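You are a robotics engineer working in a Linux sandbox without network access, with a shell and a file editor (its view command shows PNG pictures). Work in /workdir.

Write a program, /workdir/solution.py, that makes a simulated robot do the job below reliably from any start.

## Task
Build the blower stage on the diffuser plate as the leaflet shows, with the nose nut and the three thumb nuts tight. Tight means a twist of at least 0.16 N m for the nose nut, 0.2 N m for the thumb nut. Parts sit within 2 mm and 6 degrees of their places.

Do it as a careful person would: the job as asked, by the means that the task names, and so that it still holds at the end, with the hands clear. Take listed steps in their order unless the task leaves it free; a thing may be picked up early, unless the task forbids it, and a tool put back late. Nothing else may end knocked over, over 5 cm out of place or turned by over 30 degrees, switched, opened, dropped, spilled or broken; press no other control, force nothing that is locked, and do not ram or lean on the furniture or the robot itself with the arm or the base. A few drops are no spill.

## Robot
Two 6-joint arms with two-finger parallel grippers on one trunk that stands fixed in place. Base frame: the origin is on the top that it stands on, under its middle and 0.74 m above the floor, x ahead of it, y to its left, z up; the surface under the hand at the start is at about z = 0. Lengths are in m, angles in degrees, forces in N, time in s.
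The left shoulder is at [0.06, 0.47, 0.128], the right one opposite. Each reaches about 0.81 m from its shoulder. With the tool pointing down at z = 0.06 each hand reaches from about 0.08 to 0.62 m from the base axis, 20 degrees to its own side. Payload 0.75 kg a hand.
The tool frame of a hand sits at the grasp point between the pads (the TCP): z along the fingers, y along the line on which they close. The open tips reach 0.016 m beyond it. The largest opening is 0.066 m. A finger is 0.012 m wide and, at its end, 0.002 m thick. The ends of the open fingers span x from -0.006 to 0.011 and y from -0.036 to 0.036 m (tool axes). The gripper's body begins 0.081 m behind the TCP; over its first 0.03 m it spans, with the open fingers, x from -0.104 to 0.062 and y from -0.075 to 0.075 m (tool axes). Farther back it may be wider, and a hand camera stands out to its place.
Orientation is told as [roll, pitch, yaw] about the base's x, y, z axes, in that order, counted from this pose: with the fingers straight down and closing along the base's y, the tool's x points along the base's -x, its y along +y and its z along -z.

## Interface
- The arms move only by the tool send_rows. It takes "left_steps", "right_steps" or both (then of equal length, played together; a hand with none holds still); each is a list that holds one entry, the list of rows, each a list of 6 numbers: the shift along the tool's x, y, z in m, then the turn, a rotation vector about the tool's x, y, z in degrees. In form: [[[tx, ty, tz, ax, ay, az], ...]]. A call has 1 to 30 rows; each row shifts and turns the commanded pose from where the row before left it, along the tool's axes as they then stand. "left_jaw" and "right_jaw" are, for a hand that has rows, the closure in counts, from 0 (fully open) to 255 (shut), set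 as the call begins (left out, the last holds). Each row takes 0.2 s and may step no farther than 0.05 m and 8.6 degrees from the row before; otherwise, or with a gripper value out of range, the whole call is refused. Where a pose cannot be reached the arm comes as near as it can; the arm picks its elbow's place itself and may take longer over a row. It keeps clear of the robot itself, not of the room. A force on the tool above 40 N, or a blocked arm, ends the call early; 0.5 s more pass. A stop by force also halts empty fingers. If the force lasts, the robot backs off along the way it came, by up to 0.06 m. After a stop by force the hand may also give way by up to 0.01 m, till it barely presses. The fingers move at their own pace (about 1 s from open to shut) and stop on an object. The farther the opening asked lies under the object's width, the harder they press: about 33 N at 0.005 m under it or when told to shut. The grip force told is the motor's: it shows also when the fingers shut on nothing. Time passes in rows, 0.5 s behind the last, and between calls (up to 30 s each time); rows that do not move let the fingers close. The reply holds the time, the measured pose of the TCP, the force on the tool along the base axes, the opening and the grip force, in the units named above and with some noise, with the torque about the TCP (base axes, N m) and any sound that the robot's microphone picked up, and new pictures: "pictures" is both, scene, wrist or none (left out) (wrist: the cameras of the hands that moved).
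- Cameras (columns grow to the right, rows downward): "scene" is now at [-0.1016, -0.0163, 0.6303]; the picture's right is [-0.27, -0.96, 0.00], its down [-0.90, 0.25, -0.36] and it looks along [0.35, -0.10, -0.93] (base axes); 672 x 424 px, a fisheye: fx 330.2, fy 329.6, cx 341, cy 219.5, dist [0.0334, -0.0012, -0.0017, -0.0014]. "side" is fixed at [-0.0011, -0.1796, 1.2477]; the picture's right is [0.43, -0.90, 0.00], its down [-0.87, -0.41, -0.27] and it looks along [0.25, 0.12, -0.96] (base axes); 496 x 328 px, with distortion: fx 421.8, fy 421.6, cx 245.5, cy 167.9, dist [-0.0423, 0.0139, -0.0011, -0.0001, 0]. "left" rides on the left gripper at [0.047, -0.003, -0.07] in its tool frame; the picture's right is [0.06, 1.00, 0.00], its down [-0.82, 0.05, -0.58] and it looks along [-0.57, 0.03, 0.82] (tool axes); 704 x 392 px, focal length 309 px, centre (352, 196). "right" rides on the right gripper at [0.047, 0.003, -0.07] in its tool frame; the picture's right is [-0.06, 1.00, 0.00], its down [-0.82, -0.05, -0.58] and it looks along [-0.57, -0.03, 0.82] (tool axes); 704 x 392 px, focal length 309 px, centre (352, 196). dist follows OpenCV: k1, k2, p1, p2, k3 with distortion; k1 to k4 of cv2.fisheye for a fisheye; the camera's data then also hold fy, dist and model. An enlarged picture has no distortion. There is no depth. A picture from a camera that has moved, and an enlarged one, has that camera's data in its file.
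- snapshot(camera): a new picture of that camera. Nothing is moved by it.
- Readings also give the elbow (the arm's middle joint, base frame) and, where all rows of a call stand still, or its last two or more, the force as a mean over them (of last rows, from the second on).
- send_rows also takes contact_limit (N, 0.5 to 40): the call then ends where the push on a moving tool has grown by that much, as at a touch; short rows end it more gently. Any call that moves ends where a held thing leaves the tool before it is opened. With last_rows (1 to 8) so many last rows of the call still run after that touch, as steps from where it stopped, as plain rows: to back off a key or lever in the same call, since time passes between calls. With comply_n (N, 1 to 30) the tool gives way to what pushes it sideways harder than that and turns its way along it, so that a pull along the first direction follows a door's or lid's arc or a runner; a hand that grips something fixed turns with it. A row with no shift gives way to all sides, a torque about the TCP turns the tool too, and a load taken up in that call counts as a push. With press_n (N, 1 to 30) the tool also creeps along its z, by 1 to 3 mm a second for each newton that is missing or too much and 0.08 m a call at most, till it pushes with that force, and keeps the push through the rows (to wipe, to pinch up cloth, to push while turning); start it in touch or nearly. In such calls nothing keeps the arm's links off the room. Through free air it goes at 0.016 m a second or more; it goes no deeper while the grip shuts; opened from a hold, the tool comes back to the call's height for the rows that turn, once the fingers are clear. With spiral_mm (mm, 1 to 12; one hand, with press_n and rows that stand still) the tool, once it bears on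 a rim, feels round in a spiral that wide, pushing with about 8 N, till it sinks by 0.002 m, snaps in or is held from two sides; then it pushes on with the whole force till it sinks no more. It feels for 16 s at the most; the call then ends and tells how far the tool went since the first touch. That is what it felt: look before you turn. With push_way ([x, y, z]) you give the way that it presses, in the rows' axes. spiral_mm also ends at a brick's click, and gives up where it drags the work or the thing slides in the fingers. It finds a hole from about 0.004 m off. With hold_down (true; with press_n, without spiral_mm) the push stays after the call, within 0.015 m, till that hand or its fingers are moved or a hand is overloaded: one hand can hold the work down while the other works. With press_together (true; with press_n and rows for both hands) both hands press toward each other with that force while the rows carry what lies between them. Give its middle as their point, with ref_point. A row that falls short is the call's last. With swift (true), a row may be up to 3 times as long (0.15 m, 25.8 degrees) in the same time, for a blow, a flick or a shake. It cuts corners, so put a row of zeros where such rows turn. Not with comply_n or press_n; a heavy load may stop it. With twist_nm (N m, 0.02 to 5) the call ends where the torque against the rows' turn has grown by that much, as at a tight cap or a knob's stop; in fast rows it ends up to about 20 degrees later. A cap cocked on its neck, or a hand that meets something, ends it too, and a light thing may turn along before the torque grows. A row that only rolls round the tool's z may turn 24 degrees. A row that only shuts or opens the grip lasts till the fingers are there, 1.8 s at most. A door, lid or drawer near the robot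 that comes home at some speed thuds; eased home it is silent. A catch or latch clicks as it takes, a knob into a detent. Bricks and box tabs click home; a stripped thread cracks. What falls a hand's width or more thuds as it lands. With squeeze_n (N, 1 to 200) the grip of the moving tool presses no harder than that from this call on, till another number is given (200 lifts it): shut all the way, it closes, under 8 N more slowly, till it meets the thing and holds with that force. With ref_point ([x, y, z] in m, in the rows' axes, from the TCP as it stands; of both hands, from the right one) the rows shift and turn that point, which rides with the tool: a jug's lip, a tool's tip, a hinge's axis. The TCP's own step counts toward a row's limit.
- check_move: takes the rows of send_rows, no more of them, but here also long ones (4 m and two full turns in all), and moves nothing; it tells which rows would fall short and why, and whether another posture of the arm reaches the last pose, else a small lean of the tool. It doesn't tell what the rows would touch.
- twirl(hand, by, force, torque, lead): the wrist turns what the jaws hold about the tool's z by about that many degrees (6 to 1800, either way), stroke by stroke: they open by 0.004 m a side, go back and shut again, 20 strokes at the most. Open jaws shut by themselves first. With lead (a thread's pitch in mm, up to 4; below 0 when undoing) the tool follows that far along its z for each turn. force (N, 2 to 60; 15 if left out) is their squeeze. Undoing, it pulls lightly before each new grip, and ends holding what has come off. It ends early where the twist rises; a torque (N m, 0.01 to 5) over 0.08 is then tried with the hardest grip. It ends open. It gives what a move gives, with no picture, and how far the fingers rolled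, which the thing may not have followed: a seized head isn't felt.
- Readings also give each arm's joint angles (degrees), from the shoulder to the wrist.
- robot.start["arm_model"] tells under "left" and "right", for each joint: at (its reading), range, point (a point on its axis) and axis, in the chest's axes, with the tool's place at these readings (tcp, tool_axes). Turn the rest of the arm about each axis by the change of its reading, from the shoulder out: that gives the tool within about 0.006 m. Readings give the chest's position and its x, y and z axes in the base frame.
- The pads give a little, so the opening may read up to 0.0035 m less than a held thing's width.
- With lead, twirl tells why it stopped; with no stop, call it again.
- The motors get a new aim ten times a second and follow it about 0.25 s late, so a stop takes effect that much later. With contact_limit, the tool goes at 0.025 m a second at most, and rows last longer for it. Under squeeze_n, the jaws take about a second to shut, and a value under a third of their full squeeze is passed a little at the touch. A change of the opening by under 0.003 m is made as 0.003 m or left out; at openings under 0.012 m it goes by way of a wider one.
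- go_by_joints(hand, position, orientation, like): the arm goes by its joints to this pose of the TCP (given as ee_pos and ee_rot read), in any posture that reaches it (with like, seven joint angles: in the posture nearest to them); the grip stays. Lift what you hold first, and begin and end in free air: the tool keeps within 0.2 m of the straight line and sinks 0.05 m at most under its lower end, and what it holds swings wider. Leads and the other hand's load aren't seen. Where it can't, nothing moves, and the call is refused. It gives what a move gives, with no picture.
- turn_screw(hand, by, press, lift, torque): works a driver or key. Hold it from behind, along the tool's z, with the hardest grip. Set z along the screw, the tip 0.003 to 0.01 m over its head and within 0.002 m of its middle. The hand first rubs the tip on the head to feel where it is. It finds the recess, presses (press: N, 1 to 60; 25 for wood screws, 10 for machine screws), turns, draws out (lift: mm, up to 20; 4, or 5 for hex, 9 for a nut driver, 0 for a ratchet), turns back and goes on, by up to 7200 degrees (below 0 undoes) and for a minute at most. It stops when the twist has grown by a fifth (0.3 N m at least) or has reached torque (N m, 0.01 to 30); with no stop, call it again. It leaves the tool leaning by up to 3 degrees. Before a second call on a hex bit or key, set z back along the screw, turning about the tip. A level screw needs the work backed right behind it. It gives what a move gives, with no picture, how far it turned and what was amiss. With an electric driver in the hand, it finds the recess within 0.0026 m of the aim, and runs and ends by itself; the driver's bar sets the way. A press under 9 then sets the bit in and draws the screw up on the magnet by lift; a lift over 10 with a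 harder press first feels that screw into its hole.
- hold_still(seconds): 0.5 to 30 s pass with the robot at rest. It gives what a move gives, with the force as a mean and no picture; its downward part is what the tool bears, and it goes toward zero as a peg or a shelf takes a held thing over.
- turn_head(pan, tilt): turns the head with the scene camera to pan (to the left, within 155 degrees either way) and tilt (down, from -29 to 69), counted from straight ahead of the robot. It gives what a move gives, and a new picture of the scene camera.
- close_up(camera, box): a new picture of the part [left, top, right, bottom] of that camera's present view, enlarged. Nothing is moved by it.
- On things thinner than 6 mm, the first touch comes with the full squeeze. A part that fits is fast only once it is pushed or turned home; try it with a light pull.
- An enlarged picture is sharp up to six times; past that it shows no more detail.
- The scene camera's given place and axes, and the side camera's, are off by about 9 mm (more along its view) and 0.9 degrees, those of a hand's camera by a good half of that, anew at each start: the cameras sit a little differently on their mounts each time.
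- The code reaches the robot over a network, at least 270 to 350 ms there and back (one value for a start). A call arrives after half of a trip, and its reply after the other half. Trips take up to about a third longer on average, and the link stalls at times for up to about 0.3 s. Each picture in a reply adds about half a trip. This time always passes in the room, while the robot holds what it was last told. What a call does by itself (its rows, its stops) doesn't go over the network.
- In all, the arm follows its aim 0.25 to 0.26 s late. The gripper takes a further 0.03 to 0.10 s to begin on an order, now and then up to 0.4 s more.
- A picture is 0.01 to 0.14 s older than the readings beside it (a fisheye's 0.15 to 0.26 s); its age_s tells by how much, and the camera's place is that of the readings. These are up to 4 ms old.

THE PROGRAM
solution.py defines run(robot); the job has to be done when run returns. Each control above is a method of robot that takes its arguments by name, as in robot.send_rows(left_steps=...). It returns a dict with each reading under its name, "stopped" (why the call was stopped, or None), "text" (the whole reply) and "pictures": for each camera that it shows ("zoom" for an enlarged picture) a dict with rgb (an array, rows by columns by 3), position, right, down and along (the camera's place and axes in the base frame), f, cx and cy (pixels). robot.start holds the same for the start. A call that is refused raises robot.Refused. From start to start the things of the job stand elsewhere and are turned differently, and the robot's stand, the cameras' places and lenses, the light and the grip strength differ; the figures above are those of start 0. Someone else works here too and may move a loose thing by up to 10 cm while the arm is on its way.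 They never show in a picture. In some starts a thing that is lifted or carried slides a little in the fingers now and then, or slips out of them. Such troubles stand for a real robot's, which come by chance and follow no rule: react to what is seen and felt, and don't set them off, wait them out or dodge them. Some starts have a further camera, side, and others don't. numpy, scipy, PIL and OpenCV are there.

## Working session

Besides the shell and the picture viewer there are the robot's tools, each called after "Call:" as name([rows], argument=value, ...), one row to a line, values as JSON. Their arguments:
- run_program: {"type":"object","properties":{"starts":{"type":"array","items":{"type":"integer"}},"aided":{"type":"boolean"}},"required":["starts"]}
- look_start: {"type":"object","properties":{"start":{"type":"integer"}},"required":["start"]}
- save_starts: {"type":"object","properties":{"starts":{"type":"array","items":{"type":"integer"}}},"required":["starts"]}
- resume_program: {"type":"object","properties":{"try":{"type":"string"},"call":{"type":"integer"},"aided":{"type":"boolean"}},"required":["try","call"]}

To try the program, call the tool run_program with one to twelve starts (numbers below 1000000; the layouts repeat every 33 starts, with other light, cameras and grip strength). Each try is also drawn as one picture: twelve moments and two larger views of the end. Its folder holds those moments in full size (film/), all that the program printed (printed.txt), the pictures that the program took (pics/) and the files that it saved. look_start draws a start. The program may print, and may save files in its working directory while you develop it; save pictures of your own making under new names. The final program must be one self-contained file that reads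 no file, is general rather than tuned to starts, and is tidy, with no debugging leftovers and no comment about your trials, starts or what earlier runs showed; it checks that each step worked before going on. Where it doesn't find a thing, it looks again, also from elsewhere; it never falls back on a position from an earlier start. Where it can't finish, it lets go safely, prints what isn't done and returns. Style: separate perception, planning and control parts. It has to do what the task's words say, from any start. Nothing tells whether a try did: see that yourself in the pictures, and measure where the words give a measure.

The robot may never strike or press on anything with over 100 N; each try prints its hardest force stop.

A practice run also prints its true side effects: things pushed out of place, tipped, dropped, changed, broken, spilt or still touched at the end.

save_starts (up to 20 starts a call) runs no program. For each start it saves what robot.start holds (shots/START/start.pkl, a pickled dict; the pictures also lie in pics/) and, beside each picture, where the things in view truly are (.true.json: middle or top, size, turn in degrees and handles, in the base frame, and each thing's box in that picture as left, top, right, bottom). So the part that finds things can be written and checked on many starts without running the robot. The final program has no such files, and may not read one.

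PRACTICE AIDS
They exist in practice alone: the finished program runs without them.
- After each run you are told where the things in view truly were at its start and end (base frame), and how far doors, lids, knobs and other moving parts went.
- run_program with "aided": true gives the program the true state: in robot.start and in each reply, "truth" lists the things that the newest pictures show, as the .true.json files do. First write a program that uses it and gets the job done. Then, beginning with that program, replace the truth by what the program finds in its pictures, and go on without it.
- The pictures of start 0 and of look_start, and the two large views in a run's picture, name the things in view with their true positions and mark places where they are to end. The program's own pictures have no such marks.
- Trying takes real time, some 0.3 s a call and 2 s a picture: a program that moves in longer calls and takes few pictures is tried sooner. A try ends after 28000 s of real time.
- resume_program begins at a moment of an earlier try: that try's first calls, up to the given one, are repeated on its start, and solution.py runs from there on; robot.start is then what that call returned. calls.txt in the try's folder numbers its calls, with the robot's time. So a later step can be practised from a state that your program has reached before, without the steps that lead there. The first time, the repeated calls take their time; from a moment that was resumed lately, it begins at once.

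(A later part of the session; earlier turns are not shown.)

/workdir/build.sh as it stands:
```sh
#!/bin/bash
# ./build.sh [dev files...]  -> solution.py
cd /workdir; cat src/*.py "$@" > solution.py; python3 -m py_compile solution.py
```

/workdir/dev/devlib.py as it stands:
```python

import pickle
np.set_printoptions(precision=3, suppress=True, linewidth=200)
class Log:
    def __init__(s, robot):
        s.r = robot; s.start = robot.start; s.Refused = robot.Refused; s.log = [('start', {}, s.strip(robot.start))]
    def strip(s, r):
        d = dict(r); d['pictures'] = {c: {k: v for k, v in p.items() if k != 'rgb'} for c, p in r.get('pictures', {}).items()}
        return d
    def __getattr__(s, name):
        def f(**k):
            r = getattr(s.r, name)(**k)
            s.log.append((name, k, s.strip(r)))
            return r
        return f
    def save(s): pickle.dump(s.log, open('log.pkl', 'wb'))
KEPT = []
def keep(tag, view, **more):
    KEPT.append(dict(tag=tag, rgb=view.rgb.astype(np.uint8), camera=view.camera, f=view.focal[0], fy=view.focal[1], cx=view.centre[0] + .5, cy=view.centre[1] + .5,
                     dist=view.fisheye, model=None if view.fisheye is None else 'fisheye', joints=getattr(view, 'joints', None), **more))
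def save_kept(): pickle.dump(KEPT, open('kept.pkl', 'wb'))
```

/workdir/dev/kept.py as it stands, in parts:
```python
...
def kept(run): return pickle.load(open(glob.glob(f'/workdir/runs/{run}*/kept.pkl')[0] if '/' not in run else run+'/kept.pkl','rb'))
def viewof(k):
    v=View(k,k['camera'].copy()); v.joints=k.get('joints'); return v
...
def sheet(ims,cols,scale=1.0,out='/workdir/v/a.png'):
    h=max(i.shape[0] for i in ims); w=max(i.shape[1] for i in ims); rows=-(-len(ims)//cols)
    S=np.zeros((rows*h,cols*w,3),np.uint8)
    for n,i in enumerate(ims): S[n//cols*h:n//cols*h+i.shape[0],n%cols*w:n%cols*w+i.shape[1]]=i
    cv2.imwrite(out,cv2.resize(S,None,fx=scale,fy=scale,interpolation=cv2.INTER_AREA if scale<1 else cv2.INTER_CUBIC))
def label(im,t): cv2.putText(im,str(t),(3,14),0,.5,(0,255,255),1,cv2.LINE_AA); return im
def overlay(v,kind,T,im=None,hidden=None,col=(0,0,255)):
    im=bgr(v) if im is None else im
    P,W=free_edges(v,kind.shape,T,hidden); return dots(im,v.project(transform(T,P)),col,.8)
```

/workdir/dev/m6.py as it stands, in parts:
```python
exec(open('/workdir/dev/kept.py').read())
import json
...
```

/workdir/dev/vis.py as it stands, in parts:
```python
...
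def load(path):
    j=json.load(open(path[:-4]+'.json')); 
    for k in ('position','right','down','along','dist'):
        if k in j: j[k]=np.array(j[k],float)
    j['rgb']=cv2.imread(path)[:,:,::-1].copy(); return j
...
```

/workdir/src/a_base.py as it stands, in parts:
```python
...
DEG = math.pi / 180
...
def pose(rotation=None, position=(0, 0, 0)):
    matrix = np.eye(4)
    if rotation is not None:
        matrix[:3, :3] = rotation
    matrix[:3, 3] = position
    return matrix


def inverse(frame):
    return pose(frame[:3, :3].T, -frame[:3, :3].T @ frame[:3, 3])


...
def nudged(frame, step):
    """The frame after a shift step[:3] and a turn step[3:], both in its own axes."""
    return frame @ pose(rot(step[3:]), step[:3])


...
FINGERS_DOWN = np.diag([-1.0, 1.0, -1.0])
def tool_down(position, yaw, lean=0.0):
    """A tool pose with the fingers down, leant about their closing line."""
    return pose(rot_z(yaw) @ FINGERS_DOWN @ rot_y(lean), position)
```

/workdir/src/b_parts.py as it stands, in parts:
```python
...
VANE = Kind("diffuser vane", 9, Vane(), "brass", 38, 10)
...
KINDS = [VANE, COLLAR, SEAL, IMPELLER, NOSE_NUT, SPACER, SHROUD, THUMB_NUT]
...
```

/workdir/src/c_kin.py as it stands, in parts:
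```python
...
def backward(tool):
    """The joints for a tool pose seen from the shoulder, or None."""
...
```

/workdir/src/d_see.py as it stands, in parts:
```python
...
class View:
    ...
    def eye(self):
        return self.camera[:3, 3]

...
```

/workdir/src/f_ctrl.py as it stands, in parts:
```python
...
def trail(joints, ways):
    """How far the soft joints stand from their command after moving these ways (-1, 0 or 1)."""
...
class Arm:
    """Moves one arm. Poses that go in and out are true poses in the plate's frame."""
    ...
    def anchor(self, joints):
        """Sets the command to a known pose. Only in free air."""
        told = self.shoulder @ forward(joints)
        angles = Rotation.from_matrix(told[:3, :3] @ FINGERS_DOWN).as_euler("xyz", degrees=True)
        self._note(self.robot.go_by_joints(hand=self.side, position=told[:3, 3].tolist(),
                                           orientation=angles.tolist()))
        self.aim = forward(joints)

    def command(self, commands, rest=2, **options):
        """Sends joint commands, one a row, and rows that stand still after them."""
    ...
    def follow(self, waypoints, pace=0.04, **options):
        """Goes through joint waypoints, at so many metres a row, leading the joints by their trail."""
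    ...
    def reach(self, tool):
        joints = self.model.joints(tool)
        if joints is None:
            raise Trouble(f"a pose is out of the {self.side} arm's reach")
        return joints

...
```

Call:
run_program(starts=[0])

```text
start 0: the program ran to its end; ended at 164 s after 108 calls; force stops 0; side effects: none; picture: runs/010_start0/film.png
truly, at the start (base frame, m): diffuser vane middle [0.275, 0.259, 0.011], turned 97.0 degrees; diffuser vane middle [0.163, -0.071, 0.011], turned 149.0 degrees; diffuser vane middle [0.205, 0.182, 0.011], turned 92.0 degrees; diffuser vane middle [0.257, 0.445, 0.011], turned -103.0 degrees; diffuser vane middle [0.059, 0.068, 0.011], turned -85.0 degrees; diffuser vane middle [0.218, 0.232, 0.011], turned -6.0 degrees; diffuser vane middle [0.209, 0.397, 0.011], turned 137.0 degrees; diffuser vane middle [0.436, -0.143, 0.011], turned -77.0 degrees; diffuser vane middle [0.086, 0.226, 0.011], turned -164.0 degrees; shaft collar middle [0.102, 0.343, 0.005], turned -175.0 degrees; labyrinth seal middle [0.381, 0.28, 0.006], turned 106.0 degrees; stage impeller middle [0.505, 0.375, 0.023], turned 130.0 degrees; inlet shroud middle [0.397, -0.417, 0.023], turned -137.0 degrees; spacer sleeve middle [0.158, -0.174, 0.008], turned 70.0 degrees; spacer sleeve middle [0.087, -0.3, 0.008], turned -27.0 degrees; spacer sleeve middle [0.45, -0.068, 0.008], turned -170.0 degrees
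truly, at the end (base frame, m): diffuser vane middle [0.275, 0.259, 0.011], turned 97.0 degrees; diffuser vane middle [0.278, -0.051, 0.057], turned -63.0 degrees; diffuser vane middle [0.205, 0.182, 0.011], turned 92.0 degrees; diffuser vane middle [0.257, 0.445, 0.011], turned -103.0 degrees; diffuser vane middle [0.059, 0.068, 0.011], turned -85.0 degrees; diffuser vane middle [0.218, 0.232, 0.011], turned -6.0 degrees; diffuser vane middle [0.209, 0.397, 0.011], turned 137.0 degrees; diffuser vane middle [0.086, 0.226, 0.011], turned -164.0 degrees; shaft collar middle [0.102, 0.343, 0.005], turned -175.0 degrees; labyrinth seal middle [0.381, 0.28, 0.006], turned 106.0 degrees; stage impeller middle [0.505, 0.375, 0.023], turned 130.0 degrees; inlet shroud middle [0.397, -0.417, 0.023], turned -137.0 degrees; spacer sleeve middle [0.158, -0.174, 0.008], turned 70.0 degrees; spacer sleeve middle [0.087, -0.3, 0.008], turned -27.0 degrees; nose nut middle [0.316, 0.308, 0.011], turned -64.0 degrees; thumb nut middle [0.228, -0.45, 0.008], turned -140.0 degrees
pick e=[-0.18 -0.3   1.19] [-0.09  0.15 -0.06] 0.75 [-146.3  -70.8   -0.2]
 open 0.037 32.8 16.1
 held 0.66 [ 0.32 -0.11 -1.55] [ 0.11 -0.89  0.17] 0.037
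 held 0.77 [ 0.18 -0.01 -0.44] [ 0.5  -0.54  0.19] 0.037
 held 0.8 [ 0.   -0.02 -0.05] [ 0.03 -0.13  0.12] 0.037
(0, 0, 0) before [ 0.42 -1.15  7.9 ] 0.01 after [0.09 1.99 1.89] 0.07 more [-0.04  2.53  1.58] -0.01 [1.0, 1.8, 19.1]
 held 0.62 [-1.94  0.16  0.49] [ 0.5  -5.91  0.57] 0.037
 held 0.79 [-1.02  0.31  1.24] [-0.02 -1.15 -0.03] 0.037
(0, 0.8, 0) before [-0.08  0.99  7.44] -0.12 after [-0.34  1.66  0.13] 0.06 more [-0.47  1.99 -0.09] 0.18 [1.4, 0.7, 19.2]
 held 0.79 [-0.3  -0.02 -0.14] [ 0.2  -1.05 -0.2 ] 0.037
(0, -0.8, 0) before [ 0.47 -1.48  7.56] -0.05 after [-0.64  0.91  4.89] 0.44 more [-0.68  2.42  3.81] 0.47 [2.9, 0.5, 19.3]
 held 0.76 [ 1.45 -0.48 -3.57] [-0.6  -4.34 -0.46] 0.037
(0, 1.3, 0) before [0.4  1.18 8.08] 0.09 after [-1.06  2.28  7.95] 0.22 more [-2.34  3.74  7.45] 0.22 [3.2, 5.1, 9.4]
 held 0.8 [-2.17  0.09  0.22] [-0.08 -6.71  0.47] 0.037
(0, -1.3, 0) before [ 0.35  1.52 12.33] 0.2 after [-0.33  3.09 11.2 ] 0.56 more [-0.62  3.74 10.79] 0.53 [7.0, 3.9, 8.8]
 held 0.79 [-0.66  0.17  1.32] [ 0.06  0.33 -0.01] 0.037
(1.2, 0, 0) before [ 2.89 -0.76  5.9 ] -0.24 after [1.71 1.95 4.76] 0.13 more [1.45 2.69 3.75] 0.3 [-3.3, -3.9, 20.1]
 held 0.78 [ 0.04 -0.05 -1.74] [-0.98 -1.55  0.99] 0.037
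(-1.2, 0, 0) before [0.7  2.15 9.63] 0.29 after [0.87 2.38 4.68] 0.3 more [0.78 2.4  4.33] 0.34 [1.0, -6.4, 24.5]
 held 0.79 [-0.35 -0.04 -0.46] [-0.27 -2.76 -0.7 ] 0.037
(0, 0, 2.5) before [ 0.22 -0.5   7.28] 2.56 after [-0.32  0.69  6.02] 3.08 more [-0.79  1.6   5.66] 3.01 [3.9, 2.7, 9.3]
 held 0.79 [-0.15  0.02  0.  ] [ 0.15  0.17 -0.45] 0.037
(0, 1.9, 0) before [1.95 1.35 5.6 ] -0.1 after [1.26 2.84 5.18] 0.17 more [1.11 3.08 5.06] 0.15 [-3.7, -8.1, 28.7]
 held 0.8 [-0.11 -0.05 -0.53] [-0.08 -1.02 -0.17] 0.037
(0, -1.9, 0) before [-1.54  3.52 15.64] 0.75 after [1.38 1.97 5.85] 0.2 more [1.35 1.98 5.87] 0.11 [2.1, -2.0, 29.3]
 held 0.81 [-0.05 -0.04 -0.03] [-0.1  -0.8  -0.13] 0.037
(0, 0, 0) before [-2.02  4.03 15.94] 0.26 after [2.44 2.19 5.98] -0.33 more [1.73 2.98 5.68] -0.31 [-0.7, -2.6, 33.0]
 held 0.74 [-0.09 -0.05  0.05] [-0.04 -0.54 -0.06] 0.037
seat 0.5602836879432624 [-0.671  0.175  0.072 -0.02  -0.01  -0.315]
```

```bash
cd /workdir && cat >> dev/kept.py <<'EOF'
KN={k.name:k for k in KINDS}
def runlog(run): return pickle.load(open(glob.glob(f'/workdir/runs/{run}*/log.pkl')[0],'rb'))
def told(r,h): return pose(Rotation.from_euler('xyz',r[h+'_ee_rot'],degrees=True).as_matrix()@FINGERS_DOWN,np.array(r[h+'_ee_pos'])-[0.06,.47 if h=='left' else -.47,.128])
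def replay(run,h):
    aim=None; out=[]
    for i,(n,k,r) in enumerate(runlog(run)):
        if n=='go_by_joints' and k['hand']==h: aim=told({h+'_ee_pos':k['position'],h+'_ee_rot':k['orientation']},h)
        if n=='send_rows' and h+'_steps' in k:
            for row in k[h+'_steps'][0]: aim=nudged(aim,np.r_[row[:3],np.radians(row[3:])])
            out.append((i,r['clock'],len(k[h+'_steps'][0]),backward(aim),backward(told(r,h)),r))
    return out
EOF
python3 - <<'EOF'
exec(open('/workdir/dev/kept.py').read())
K=kept('010')
sheet([label(overlay(viewof(k),VANE,k['frame']),f"{i} {k['tag']}") for i,k in enumerate(K) if i in(0,1,3,4,5,8,13,16)],2,1)
R=replay('010','right'); p=None
for i,t,n,qc,q,r in R[:34]:
    print(i,t,n,'qc',np.degrees(qc).round(2),'q-qc',np.degrees(q-qc).round(2),'dq',None if p is None else np.degrees(q-p).round(2)); p=q
EOF
```

```text
3 8.1 17 qc [73.25 17.49 99.74  3.54 65.27 17.29] q-qc [-0.19  0.11 -0.12 -0.13  0.19 -0.15] dq None
4 9.3 1 qc [73.25 17.49 99.74  3.54 65.27 17.29] q-qc [-0.17  0.31 -0.03 -0.16  0.13 -0.12] dq [ 0.02  0.2   0.09 -0.03 -0.06  0.03]
5 10.7 2 qc [72.48 17.49 99.74  4.36 65.27 16.22] q-qc [ 0.1   0.33  0.07  0.04  0.07 -0.07] dq [-0.51  0.02  0.09  1.01 -0.05 -1.02]
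6 11.9 2 qc [ 73.06  19.2  101.04   3.48  62.42  17.21] q-qc [-0.11  0.05 -0.11  0.01  0.42 -0.37] dq [ 0.36  1.42  1.12 -0.91 -2.5   0.69]
7 13.2 2 qc [ 73.17  20.11 101.47   3.41  60.75  17.63] q-qc [-0.18  0.13 -0.23  0.08  0.57 -0.42] dq [ 0.05  1.    0.31  0.   -1.52  0.37]
8 14.4 2 qc [ 73.29  20.48 101.82   3.26  59.86  17.84] q-qc [-0.27  0.33 -0.29  0.22  0.51 -0.66] dq [ 0.02  0.56  0.29 -0.   -0.95 -0.02]
9 16.1 1 qc [ 73.29  20.48 101.82   3.26  59.86  17.84] q-qc [-0.25  0.28 -0.08  0.24  0.34 -0.35] dq [ 0.03 -0.04  0.21  0.02 -0.18  0.3 ]
11 18.2 4 qc [73.28 15.83 98.52  3.24 65.34 17.87] q-qc [-0.22  2.32  0.94  0.32 -0.32 -0.22] dq [ 0.01 -2.61 -2.28  0.05  4.82  0.16]
13 25.4 29 qc [  61.58   24.01   81.35    1.56   76.33 -139.64] q-qc [ 0.03  0.13  0.04  0.04  0.11 -0.06] dq [ -11.45    5.99  -18.08   -1.96   11.43 -157.34]
15 27.2 2 qc [  62.14   24.01   81.35    0.63   76.33 -138.58] q-qc [-0.28  0.34  0.12  0.18  0.1  -0.09] dq [ 0.24  0.21  0.08 -0.79 -0.01  1.03]
16 28.4 2 qc [  61.56   24.67   82.79    1.51   74.24 -139.57] q-qc [ 0.2   0.34 -0.39 -0.12  0.5   0.24] dq [-0.09  0.66  0.94  0.58 -1.7  -0.67]
17 29.6 2 qc [  61.37   24.92   83.55    1.66   72.93 -139.89] q-qc [ 0.22  0.27  0.16 -0.24 -0.09  0.33] dq [-0.18  0.18  1.31  0.04 -1.9  -0.22]
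18 30.8 2 qc [  61.27   25.15   83.45    1.86   72.82 -140.11] q-qc [ 0.13  0.13  0.3   0.07 -0.    0.12] dq [-0.18  0.09  0.05  0.5  -0.02 -0.43]
19 33.4 9 qc [  61.28   25.88   84.49    1.88   71.06 -140.17] q-qc [-0.06  0.05 -0.57  0.01  0.6  -0.02] dq [-0.18  0.65  0.16 -0.04 -1.16 -0.2 ]
20 35.2 5 qc [  61.28   26.22   84.93    1.89   70.27 -140.19] q-qc [-0.11 -0.48 -0.64  0.04  0.77  0.03] dq [-0.05 -0.18  0.37  0.04 -0.62  0.03]
22 37.8 6 qc [  61.63   22.06   80.61    1.45   75.81 -139.66] q-qc [-0.16  2.46  1.06  0.12 -0.52 -0.19] dq [ 0.29 -1.23 -2.62 -0.37  4.25  0.31]
24 39.5 2 qc [  61.05   22.07   80.61    1.92   75.81 -140.52] q-qc [ 0.3   2.35  1.   -0.36 -0.37  0.46] dq [-0.11 -0.09 -0.05 -0.01  0.15 -0.2 ]
25 40.7 2 qc [  61.63   24.56   83.18    1.04   73.19 -139.53] q-qc [-0.26  0.12  0.01  0.27  0.1  -0.49] dq [ 0.01  0.27  1.58 -0.25 -2.15  0.04]
26 42.0 2 qc [  61.86   24.79   83.67    0.77   72.25 -139.01] q-qc [-0.23  0.17  0.08  0.35  0.11 -0.2 ] dq [ 0.26  0.27  0.56 -0.19 -0.93  0.8 ]
27 43.2 2 qc [  61.93   24.85   83.92    0.57   71.76 -139.05] q-qc [-0.2   0.37 -0.18  0.25  0.33 -0.08] dq [ 0.1   0.26 -0.01 -0.29 -0.27  0.09]
28 45.8 9 qc [  61.94   25.58   84.96    0.58   69.99 -139.06] q-qc [-0.18  0.05 -0.39  0.12  0.57 -0.12] dq [ 0.02  0.41  0.83 -0.12 -1.52 -0.05]
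29 47.6 5 qc [  61.94   25.93   85.4     0.58   69.2  -139.06] q-qc [-0.18 -0.48 -0.48  0.07  0.83 -0.2 ] dq [ 0.   -0.17  0.35 -0.05 -0.53 -0.08]
30 49.6 6 qc [  61.93   21.53   81.27    1.16   74.78 -139.57] q-qc [-0.05  2.7   0.63  0.02 -0.05 -0.06] dq [ 0.13 -1.22 -3.02  0.53  4.7  -0.37]
32 51.4 2 qc [  61.52   21.43   81.27    1.16   74.78 -139.57] q-qc [ 0.07  2.81  0.43  0.1   0.09 -0.16] dq [-0.29  0.   -0.21  0.08  0.14 -0.11]
33 52.6 2 qc [  62.1    23.92   83.92    0.31   72.29 -138.67] q-qc [-0.25  0.29 -0.16  0.17  0.27 -0.13] dq [ 0.26 -0.04  2.07 -0.77 -2.31  0.94]
34 53.8 2 qc [  62.32   24.01   84.82   -0.01   71.04 -138.33] q-qc [-0.27  0.3  -0.29  0.3   0.28 -0.11] dq [ 0.2   0.11  0.77 -0.2  -1.25  0.35]
35 55.0 2 qc [  62.43   24.07   85.39   -0.28   70.42 -138.16] q-qc [-0.38  0.26 -0.13  0.56  0.3  -0.28] dq [ 0.    0.02  0.72 -0.01 -0.6   0.  ]
36 57.6 9 qc [  62.44   24.81   86.41   -0.28   68.66 -138.14] q-qc [-0.21 -0.51 -0.5  -0.05  0.48 -0.31] dq [ 0.18 -0.02  0.65 -0.62 -1.58 -0.01]
37 59.4 5 qc [  62.44   25.17   86.84   -0.28   67.86 -138.14] q-qc [-0.28 -0.87 -0.69 -0.18  0.59 -0.34] dq [-0.06 -0.    0.25 -0.12 -0.68 -0.02]
38 61.2 5 qc [  61.95   21.11   82.05    0.28   73.75 -138.29] q-qc [ 0.19  2.46  0.94 -0.2  -0.38 -0.19] dq [-0.02 -0.72 -3.17  0.54  4.91 -0.01]
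40 63.0 2 qc [  62.82   20.61   86.86   -1.72   68.36 -136.64] q-qc [-0.23  2.76 -0.39  0.33  0.54 -0.29] dq [ 0.44 -0.2   3.48 -1.46 -4.47  1.55]
41 64.2 2 qc [  63.17   19.88   88.95   -2.67   65.49 -135.71] q-qc [-0.18  2.52 -0.09  0.14  0.24 -0.24] dq [ 0.4  -0.98  2.38 -1.14 -3.18  0.98]
42 65.4 2 qc [  63.28   19.8    89.72   -2.97   64.38 -135.29] q-qc [-0.19  2.37  0.12  0.11  0.02 -0.29] dq [ 0.1  -0.22  0.99 -0.33 -1.32  0.37]
43 68.0 9 qc [  63.29   20.54   90.8    -3.02   62.55 -135.18] q-qc [-0.15  1.28 -0.26  0.08  0.43 -0.31] dq [ 0.05 -0.35  0.7  -0.08 -1.41  0.09]
```

View /workdir/v/a.png

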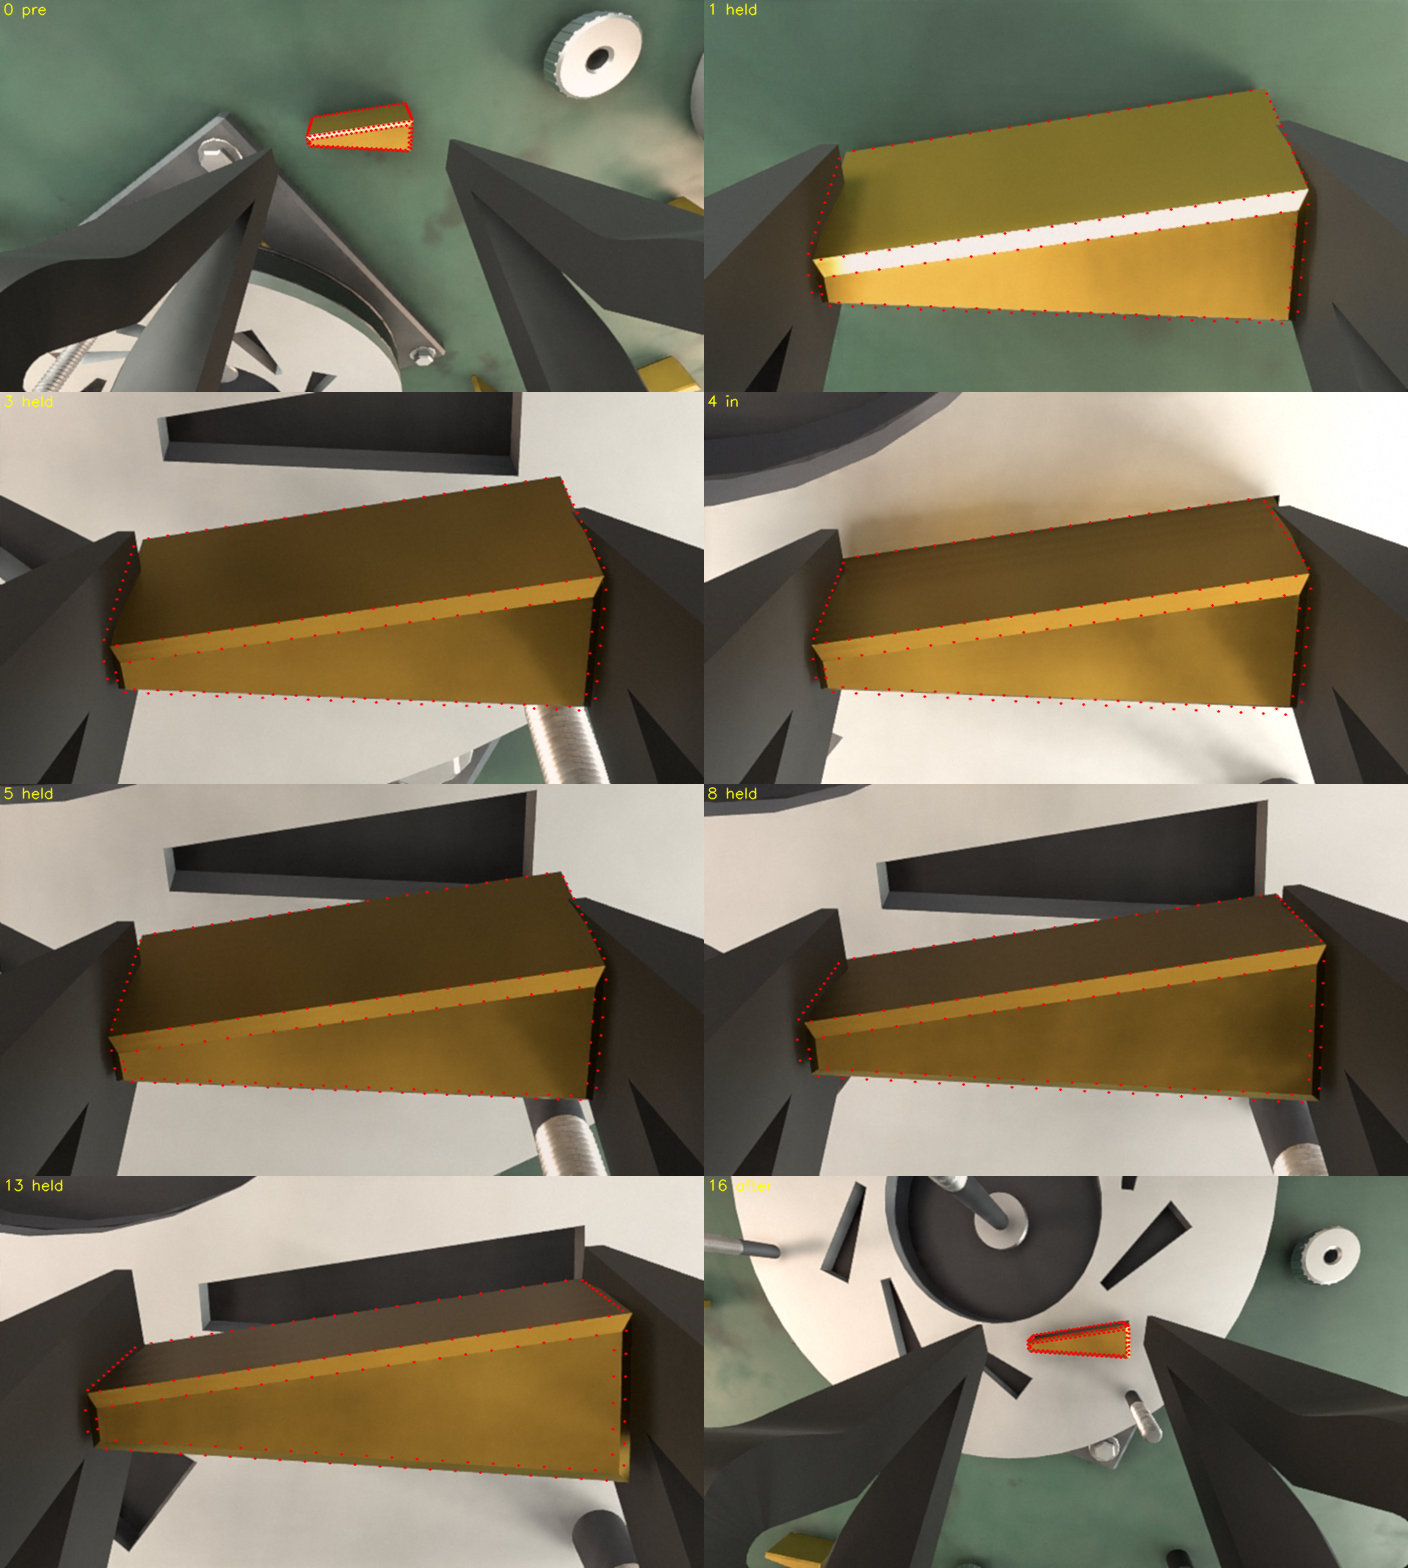

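```bash
cd /workdir
cat > dev/e7.py <<'EOF'

def run(robot):
    robot = Log(robot)
    try: main(robot)
    finally: robot.save()
def main(robot):
    rng = np.random.default_rng(0)
    for h, y in (('right', -1), ('left', 1)):
        a = Arm(robot, h, np.eye(4)); a.anchor(backward(inverse(a.shoulder) @ tool_down([0.3, .5 * y, 0.25], 0)))
        a.follow([a.reach(tool_down([.3, .12 * y, .16], .5)), a.reach(tool_down([.3, .12 * y, .14], .5))])
        c = backward(a.aim); c[1:3] = (a.joints - trail(a.joints, np.zeros(6)))[1:3]; a.command([c], rest=0); q0 = a.joints
        for up, n, hold in [(1, 1, 1), (1, 2, 1), (1, 4, 1), (2, 1, 1), (2, 3, 1), (1.5, 2, 0)]:
            E = []
            for k in range(10):
                t = c.copy(); t[3:] += rng.uniform(-.3, .3, 3) * DEG; s = t.copy(); s[3:] -= (up + .6) * DEG; s2 = t.copy(); s2[3:] -= up * DEG
                a.command([s] * (1 + hold) + [s2 + (t - s2) * (i + 1) / n for i in range(n)], rest=0); E.append(a.joints - t)
            E = np.degrees(E); print(h, (up, n, hold), 'mean', E.mean(0)[3:].round(2), 'std', E.std(0).round(3), 'drift', np.degrees(a.joints - q0)[:3].round(2))
        # shoulder-only descents
        for k in range(3):
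            q1 = a.joints; c = backward(a.aim); c[1] = q1[1] - trail(q1, np.ones(6))[1]
            a.command([c + np.array([0, .33 * (i + 1), 0, 0, 0, 0]) * DEG for i in range(3)], rest=0); print('  down', np.degrees(a.joints - q1).round(2))
            q1 = a.joints; c[1] = q1[1] - trail(q1, -np.ones(6))[1]
            a.command([c - np.array([0, .33 * (i + 1), 0, 0, 0, 0]) * DEG for i in range(3)], rest=0); print('  up  ', np.degrees(a.joints - q1).round(2))
        a.follow([a.reach(tool_down([.3, .5 * y, .25], 0))])
EOF
./build.sh dev/devlib.py dev/e7.py
```

```text
(no output)
```

Call:
run_program(starts=[3])

```text
start 3: the program ran to its end; ended at 242 s after 140 calls; force stops 0; side effects: none; picture: runs/011_start3/film.png
truly, at the start (base frame, m): diffuser vane middle [0.266, 0.074, 0.011], turned -162.0 degrees; diffuser vane middle [0.393, 0.142, 0.011], turned -87.0 degrees; diffuser vane middle [0.208, 0.246, 0.011], turned -172.0 degrees; diffuser vane middle [0.202, 0.325, 0.011], turned 105.0 degrees; diffuser vane middle [0.382, 0.427, 0.011], turned -94.0 degrees; diffuser vane middle [0.222, 0.164, 0.011], turned -26.0 degrees; diffuser vane middle [0.427, -0.177, 0.011], turned -106.0 degrees; diffuser vane middle [0.48, -0.184, 0.011], turned 28.0 degrees; diffuser vane middle [0.356, 0.055, 0.011], turned 119.0 degrees; shaft collar middle [0.092, 0.193, 0.005], turned -122.0 degrees; labyrinth seal middle [0.199, 0.093, 0.006], turned 163.0 degrees; stage impeller middle [0.363, 0.275, 0.023], turned -138.0 degrees; inlet shroud middle [0.379, -0.491, 0.023], turned 136.0 degrees; spacer sleeve middle [0.477, -0.085, 0.008], turned 125.0 degrees; spacer sleeve middle [0.329, -0.304, 0.008], turned -118.0 degrees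; spacer sleeve middle [0.123, -0.283, 0.008], turned -138.0 degrees
truly, at the end (base frame, m): diffuser vane middle [0.266, 0.074, 0.011], turned -162.0 degrees; diffuser vane middle [0.393, 0.142, 0.011], turned -87.0 degrees; diffuser vane middle [0.208, 0.246, 0.011], turned -172.0 degrees; diffuser vane middle [0.202, 0.325, 0.011], turned 105.0 degrees; diffuser vane middle [0.382, 0.427, 0.011], turned -94.0 degrees; diffuser vane middle [0.222, 0.164, 0.011], turned -26.0 degrees; diffuser vane middle [0.427, -0.177, 0.011], turned -106.0 degrees; diffuser vane middle [0.48, -0.184, 0.011], turned 28.0 degrees; diffuser vane middle [0.356, 0.055, 0.011], turned 119.0 degrees; shaft collar middle [0.092, 0.193, 0.005], turned -122.0 degrees; labyrinth seal middle [0.199, 0.093, 0.006], turned 163.0 degrees; stage impeller middle [0.363, 0.275, 0.023], turned -138.0 degrees; inlet shroud middle [0.379, -0.491, 0.023], turned 136.0 degrees; spacer sleeve middle [0.329, -0.304, 0.008], turned -118.0 degrees; spacer sleeve middle [0.123, -0.283, 0.008], turned -138.0 degrees; nose nut middle [0.113, 0.128, 0.011], turned -22.0 degrees
right (1, 1, 1) mean [-0.23 -0.13 -0.28] std [0.054 0.034 0.054 0.153 0.189 0.162] drift [ 0.29 -0.12 -0.11]
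right (1, 2, 1) mean [-0.18 -0.16 -0.23] std [0.021 0.022 0.036 0.095 0.218 0.107] drift [ 0.24 -0.17 -0.1 ]
right (1, 4, 1) mean [-0.19 -0.12 -0.19] std [0.07  0.046 0.06  0.143 0.155 0.167] drift [ 0.37 -0.32  0.04]
right (2, 1, 1) mean [-0.38 -0.28 -0.04] std [0.039 0.037 0.062 0.148 0.18  0.161] drift [ 0.39 -0.38  0.18]
right (2, 3, 1) mean [-0.29 -0.3  -0.  ] std [0.034 0.04  0.056 0.123 0.194 0.142] drift [ 0.49 -0.48  0.33]
right (1.5, 2, 0) mean [-0.19 -0.39 -0.09] std [0.03  0.033 0.115 0.079 0.245 0.154] drift [ 0.46 -0.48  0.54]
  down [-0.09  0.69  0.07  0.38  0.39 -0.18]
  up   [ 0.02 -1.29 -0.1  -0.01  0.27  0.03]
  down [-0.04  0.86 -0.05 -0.08 -0.1  -0.02]
  up   [ 0.04 -1.12 -0.01 -0.01  0.24 -0.06]
  down [ 0.03  0.8  -0.1   0.   -0.26  0.13]
  up   [-0.03 -1.21  0.04  0.03  0.14 -0.04]
left (1, 1, 1) mean [-0.28 -0.22 -0.11] std [0.014 0.039 0.054 0.098 0.121 0.123] drift [ 0.01 -0.11 -0.11]
left (1, 2, 1) mean [-0.26 -0.11 -0.12] std [0.04  0.055 0.104 0.119 0.164 0.171] drift [-0.08 -0.22 -0.08]
left (1, 4, 1) mean [-0.14 -0.06 -0.22] std [0.046 0.022 0.095 0.082 0.108 0.104] drift [ 0.02 -0.21 -0.36]
left (2, 1, 1) mean [-0.33 -0.15 -0.03] std [0.03  0.036 0.061 0.117 0.118 0.173] drift [ 0.08 -0.18 -0.52]
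left (2, 3, 1) mean [-0.23 -0.19 -0.05] std [0.031 0.024 0.076 0.169 0.176 0.118] drift [ 0.13 -0.2  -0.37]
left (1.5, 2, 0) mean [-0.26 -0.21  0.01] std [0.029 0.032 0.069 0.11  0.16  0.126] drift [ 0.22 -0.21 -0.26]
  down [-0.01  1.1  -0.07  0.01  0.18  0.29]
  up   [ 0.   -0.66 -0.    0.04  0.05 -0.01]
  down [-0.1   0.91  0.07  0.2   0.01 -0.24]
  up   [-0.01 -0.63  0.03 -0.05  0.1   0.  ]
  down [ 0.04  1.05  0.06 -0.23 -0.28  0.09]
  up   [-0.05 -0.49 -0.06  0.08  0.35  0.03]
```

```bash
cd /workdir && ls -la . src dev && wc -l src/* dev/*.py
```

```text
.:
total 92
drwxr-xr-x 10 agent agent  4096 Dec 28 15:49 .
drwxr-xr-x 22 root  root   4096 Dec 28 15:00 ..
drwxr-xr-x  2 agent agent  4096 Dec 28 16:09 __pycache__
-rwxr-xr-x  1 agent agent   136 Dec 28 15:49 build.sh
drwxr-xr-x  2 agent agent  4096 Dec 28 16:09 dev
-rw-r--r--  1 agent agent   837 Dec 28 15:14 mont.py
drwxr-xr-x  2 agent agent  4096 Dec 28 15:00 pics
drwxr-xr-x 13 agent agent  4096 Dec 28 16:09 runs
drwxr-xr-x 35 agent agent  4096 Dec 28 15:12 shots
-rw-r--r--  1 agent agent 40382 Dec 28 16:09 solution.py
drwxr-xr-x  2 agent agent  4096 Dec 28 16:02 src
drwxr-xr-x  3 agent agent  4096 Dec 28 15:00 start0
drwxr-xr-x  2 agent agent  4096 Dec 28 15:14 v

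dev:
total 124
drwxr-xr-x  2 agent agent 4096 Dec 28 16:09 .
drwxr-xr-x 10 agent agent 4096 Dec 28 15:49 ..
-rw-r--r--  1 agent agent  659 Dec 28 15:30 an2.py
-rw-r--r--  1 agent agent 2666 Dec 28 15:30 an3.py
-rw-r--r--  1 agent agent 1771 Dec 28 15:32 an4.py
-rw-r--r--  1 agent agent 1926 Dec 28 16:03 cal0.py
-rw-r--r--  1 agent agent 1034 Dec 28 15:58 devlib.py
-rw-r--r--  1 agent agent 1009 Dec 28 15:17 e1.py
-rw-r--r--  1 agent agent 1562 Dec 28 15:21 e2.py
-rw-r--r--  1 agent agent  431 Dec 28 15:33 e3.py
-rw-r--r--  1 agent agent  806 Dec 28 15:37 e4.py
-rw-r--r--  1 agent agent 5023 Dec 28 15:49 e5.py
-rw-r--r--  1 agent agent 1769 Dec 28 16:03 e6.py
-rw-r--r--  1 agent agent 1697 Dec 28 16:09 e7.py
-rw-r--r--  1 agent agent 2181 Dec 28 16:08 kept.py
-rw-r--r--  1 agent agent 1226 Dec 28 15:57 m1.py
-rw-r--r--  1 agent agent 1979 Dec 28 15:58 m2.py
-rw-r--r--  1 agent agent 2360 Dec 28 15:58 m3.py
-rw-r--r--  1 agent agent 1883 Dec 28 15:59 m4.py
-rw-r--r--  1 agent agent 2526 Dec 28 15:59 m5.py
-rw-r--r--  1 agent agent 1863 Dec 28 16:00 m6.py
-rw-r--r--  1 agent agent 5097 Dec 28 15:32 platefit0.py
-rw-r--r--  1 agent agent 3796 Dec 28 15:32 plates.pkl
-rw-r--r--  1 agent agent 4868 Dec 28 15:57 shapes0.py
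-rw-r--r--  1 agent agent 1417 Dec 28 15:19 vis.py
-rw-r--r--  1 agent agent 2226 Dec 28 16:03 xhelp.py
-rw-r--r--  1 agent agent 4422 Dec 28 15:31 xlib.py

src:
total 52
drwxr-xr-x  2 agent agent  4096 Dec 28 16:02 .
drwxr-xr-x 10 agent agent  4096 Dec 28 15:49 ..
-rw-r--r--  1 agent agent  2860 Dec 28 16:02 a_base.py
-rw-r--r--  1 agent agent  8145 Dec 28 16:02 b_parts.py
-rw-r--r--  1 agent agent  5610 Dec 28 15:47 c_kin.py
-rw-r--r--  1 agent agent 13862 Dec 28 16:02 d_see.py
-rw-r--r--  1 agent agent  7174 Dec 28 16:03 f_ctrl.py
  113 src/a_base.py
  160 src/b_parts.py
  131 src/c_kin.py
  278 src/d_see.py
  149 src/f_ctrl.py
   11 dev/an2.py
   48 dev/an3.py
   26 dev/an4.py
    9 dev/cal0.py
   21 dev/devlib.py
   22 dev/e1.py
   29 dev/e2.py
   11 dev/e3.py
   17 dev/e4.py
   60 dev/e5.py
   18 dev/e6.py
   24 dev/e7.py
   32 dev/kept.py
   14 dev/m1.py
   32 dev/m2.py
   35 dev/m3.py
   18 dev/m4.py
   32 dev/m5.py
   25 dev/m6.py
   87 dev/platefit0.py
   83 dev/shapes0.py
   26 dev/vis.py
   25 dev/xhelp.py
   80 dev/xlib.py
 1616 total
```

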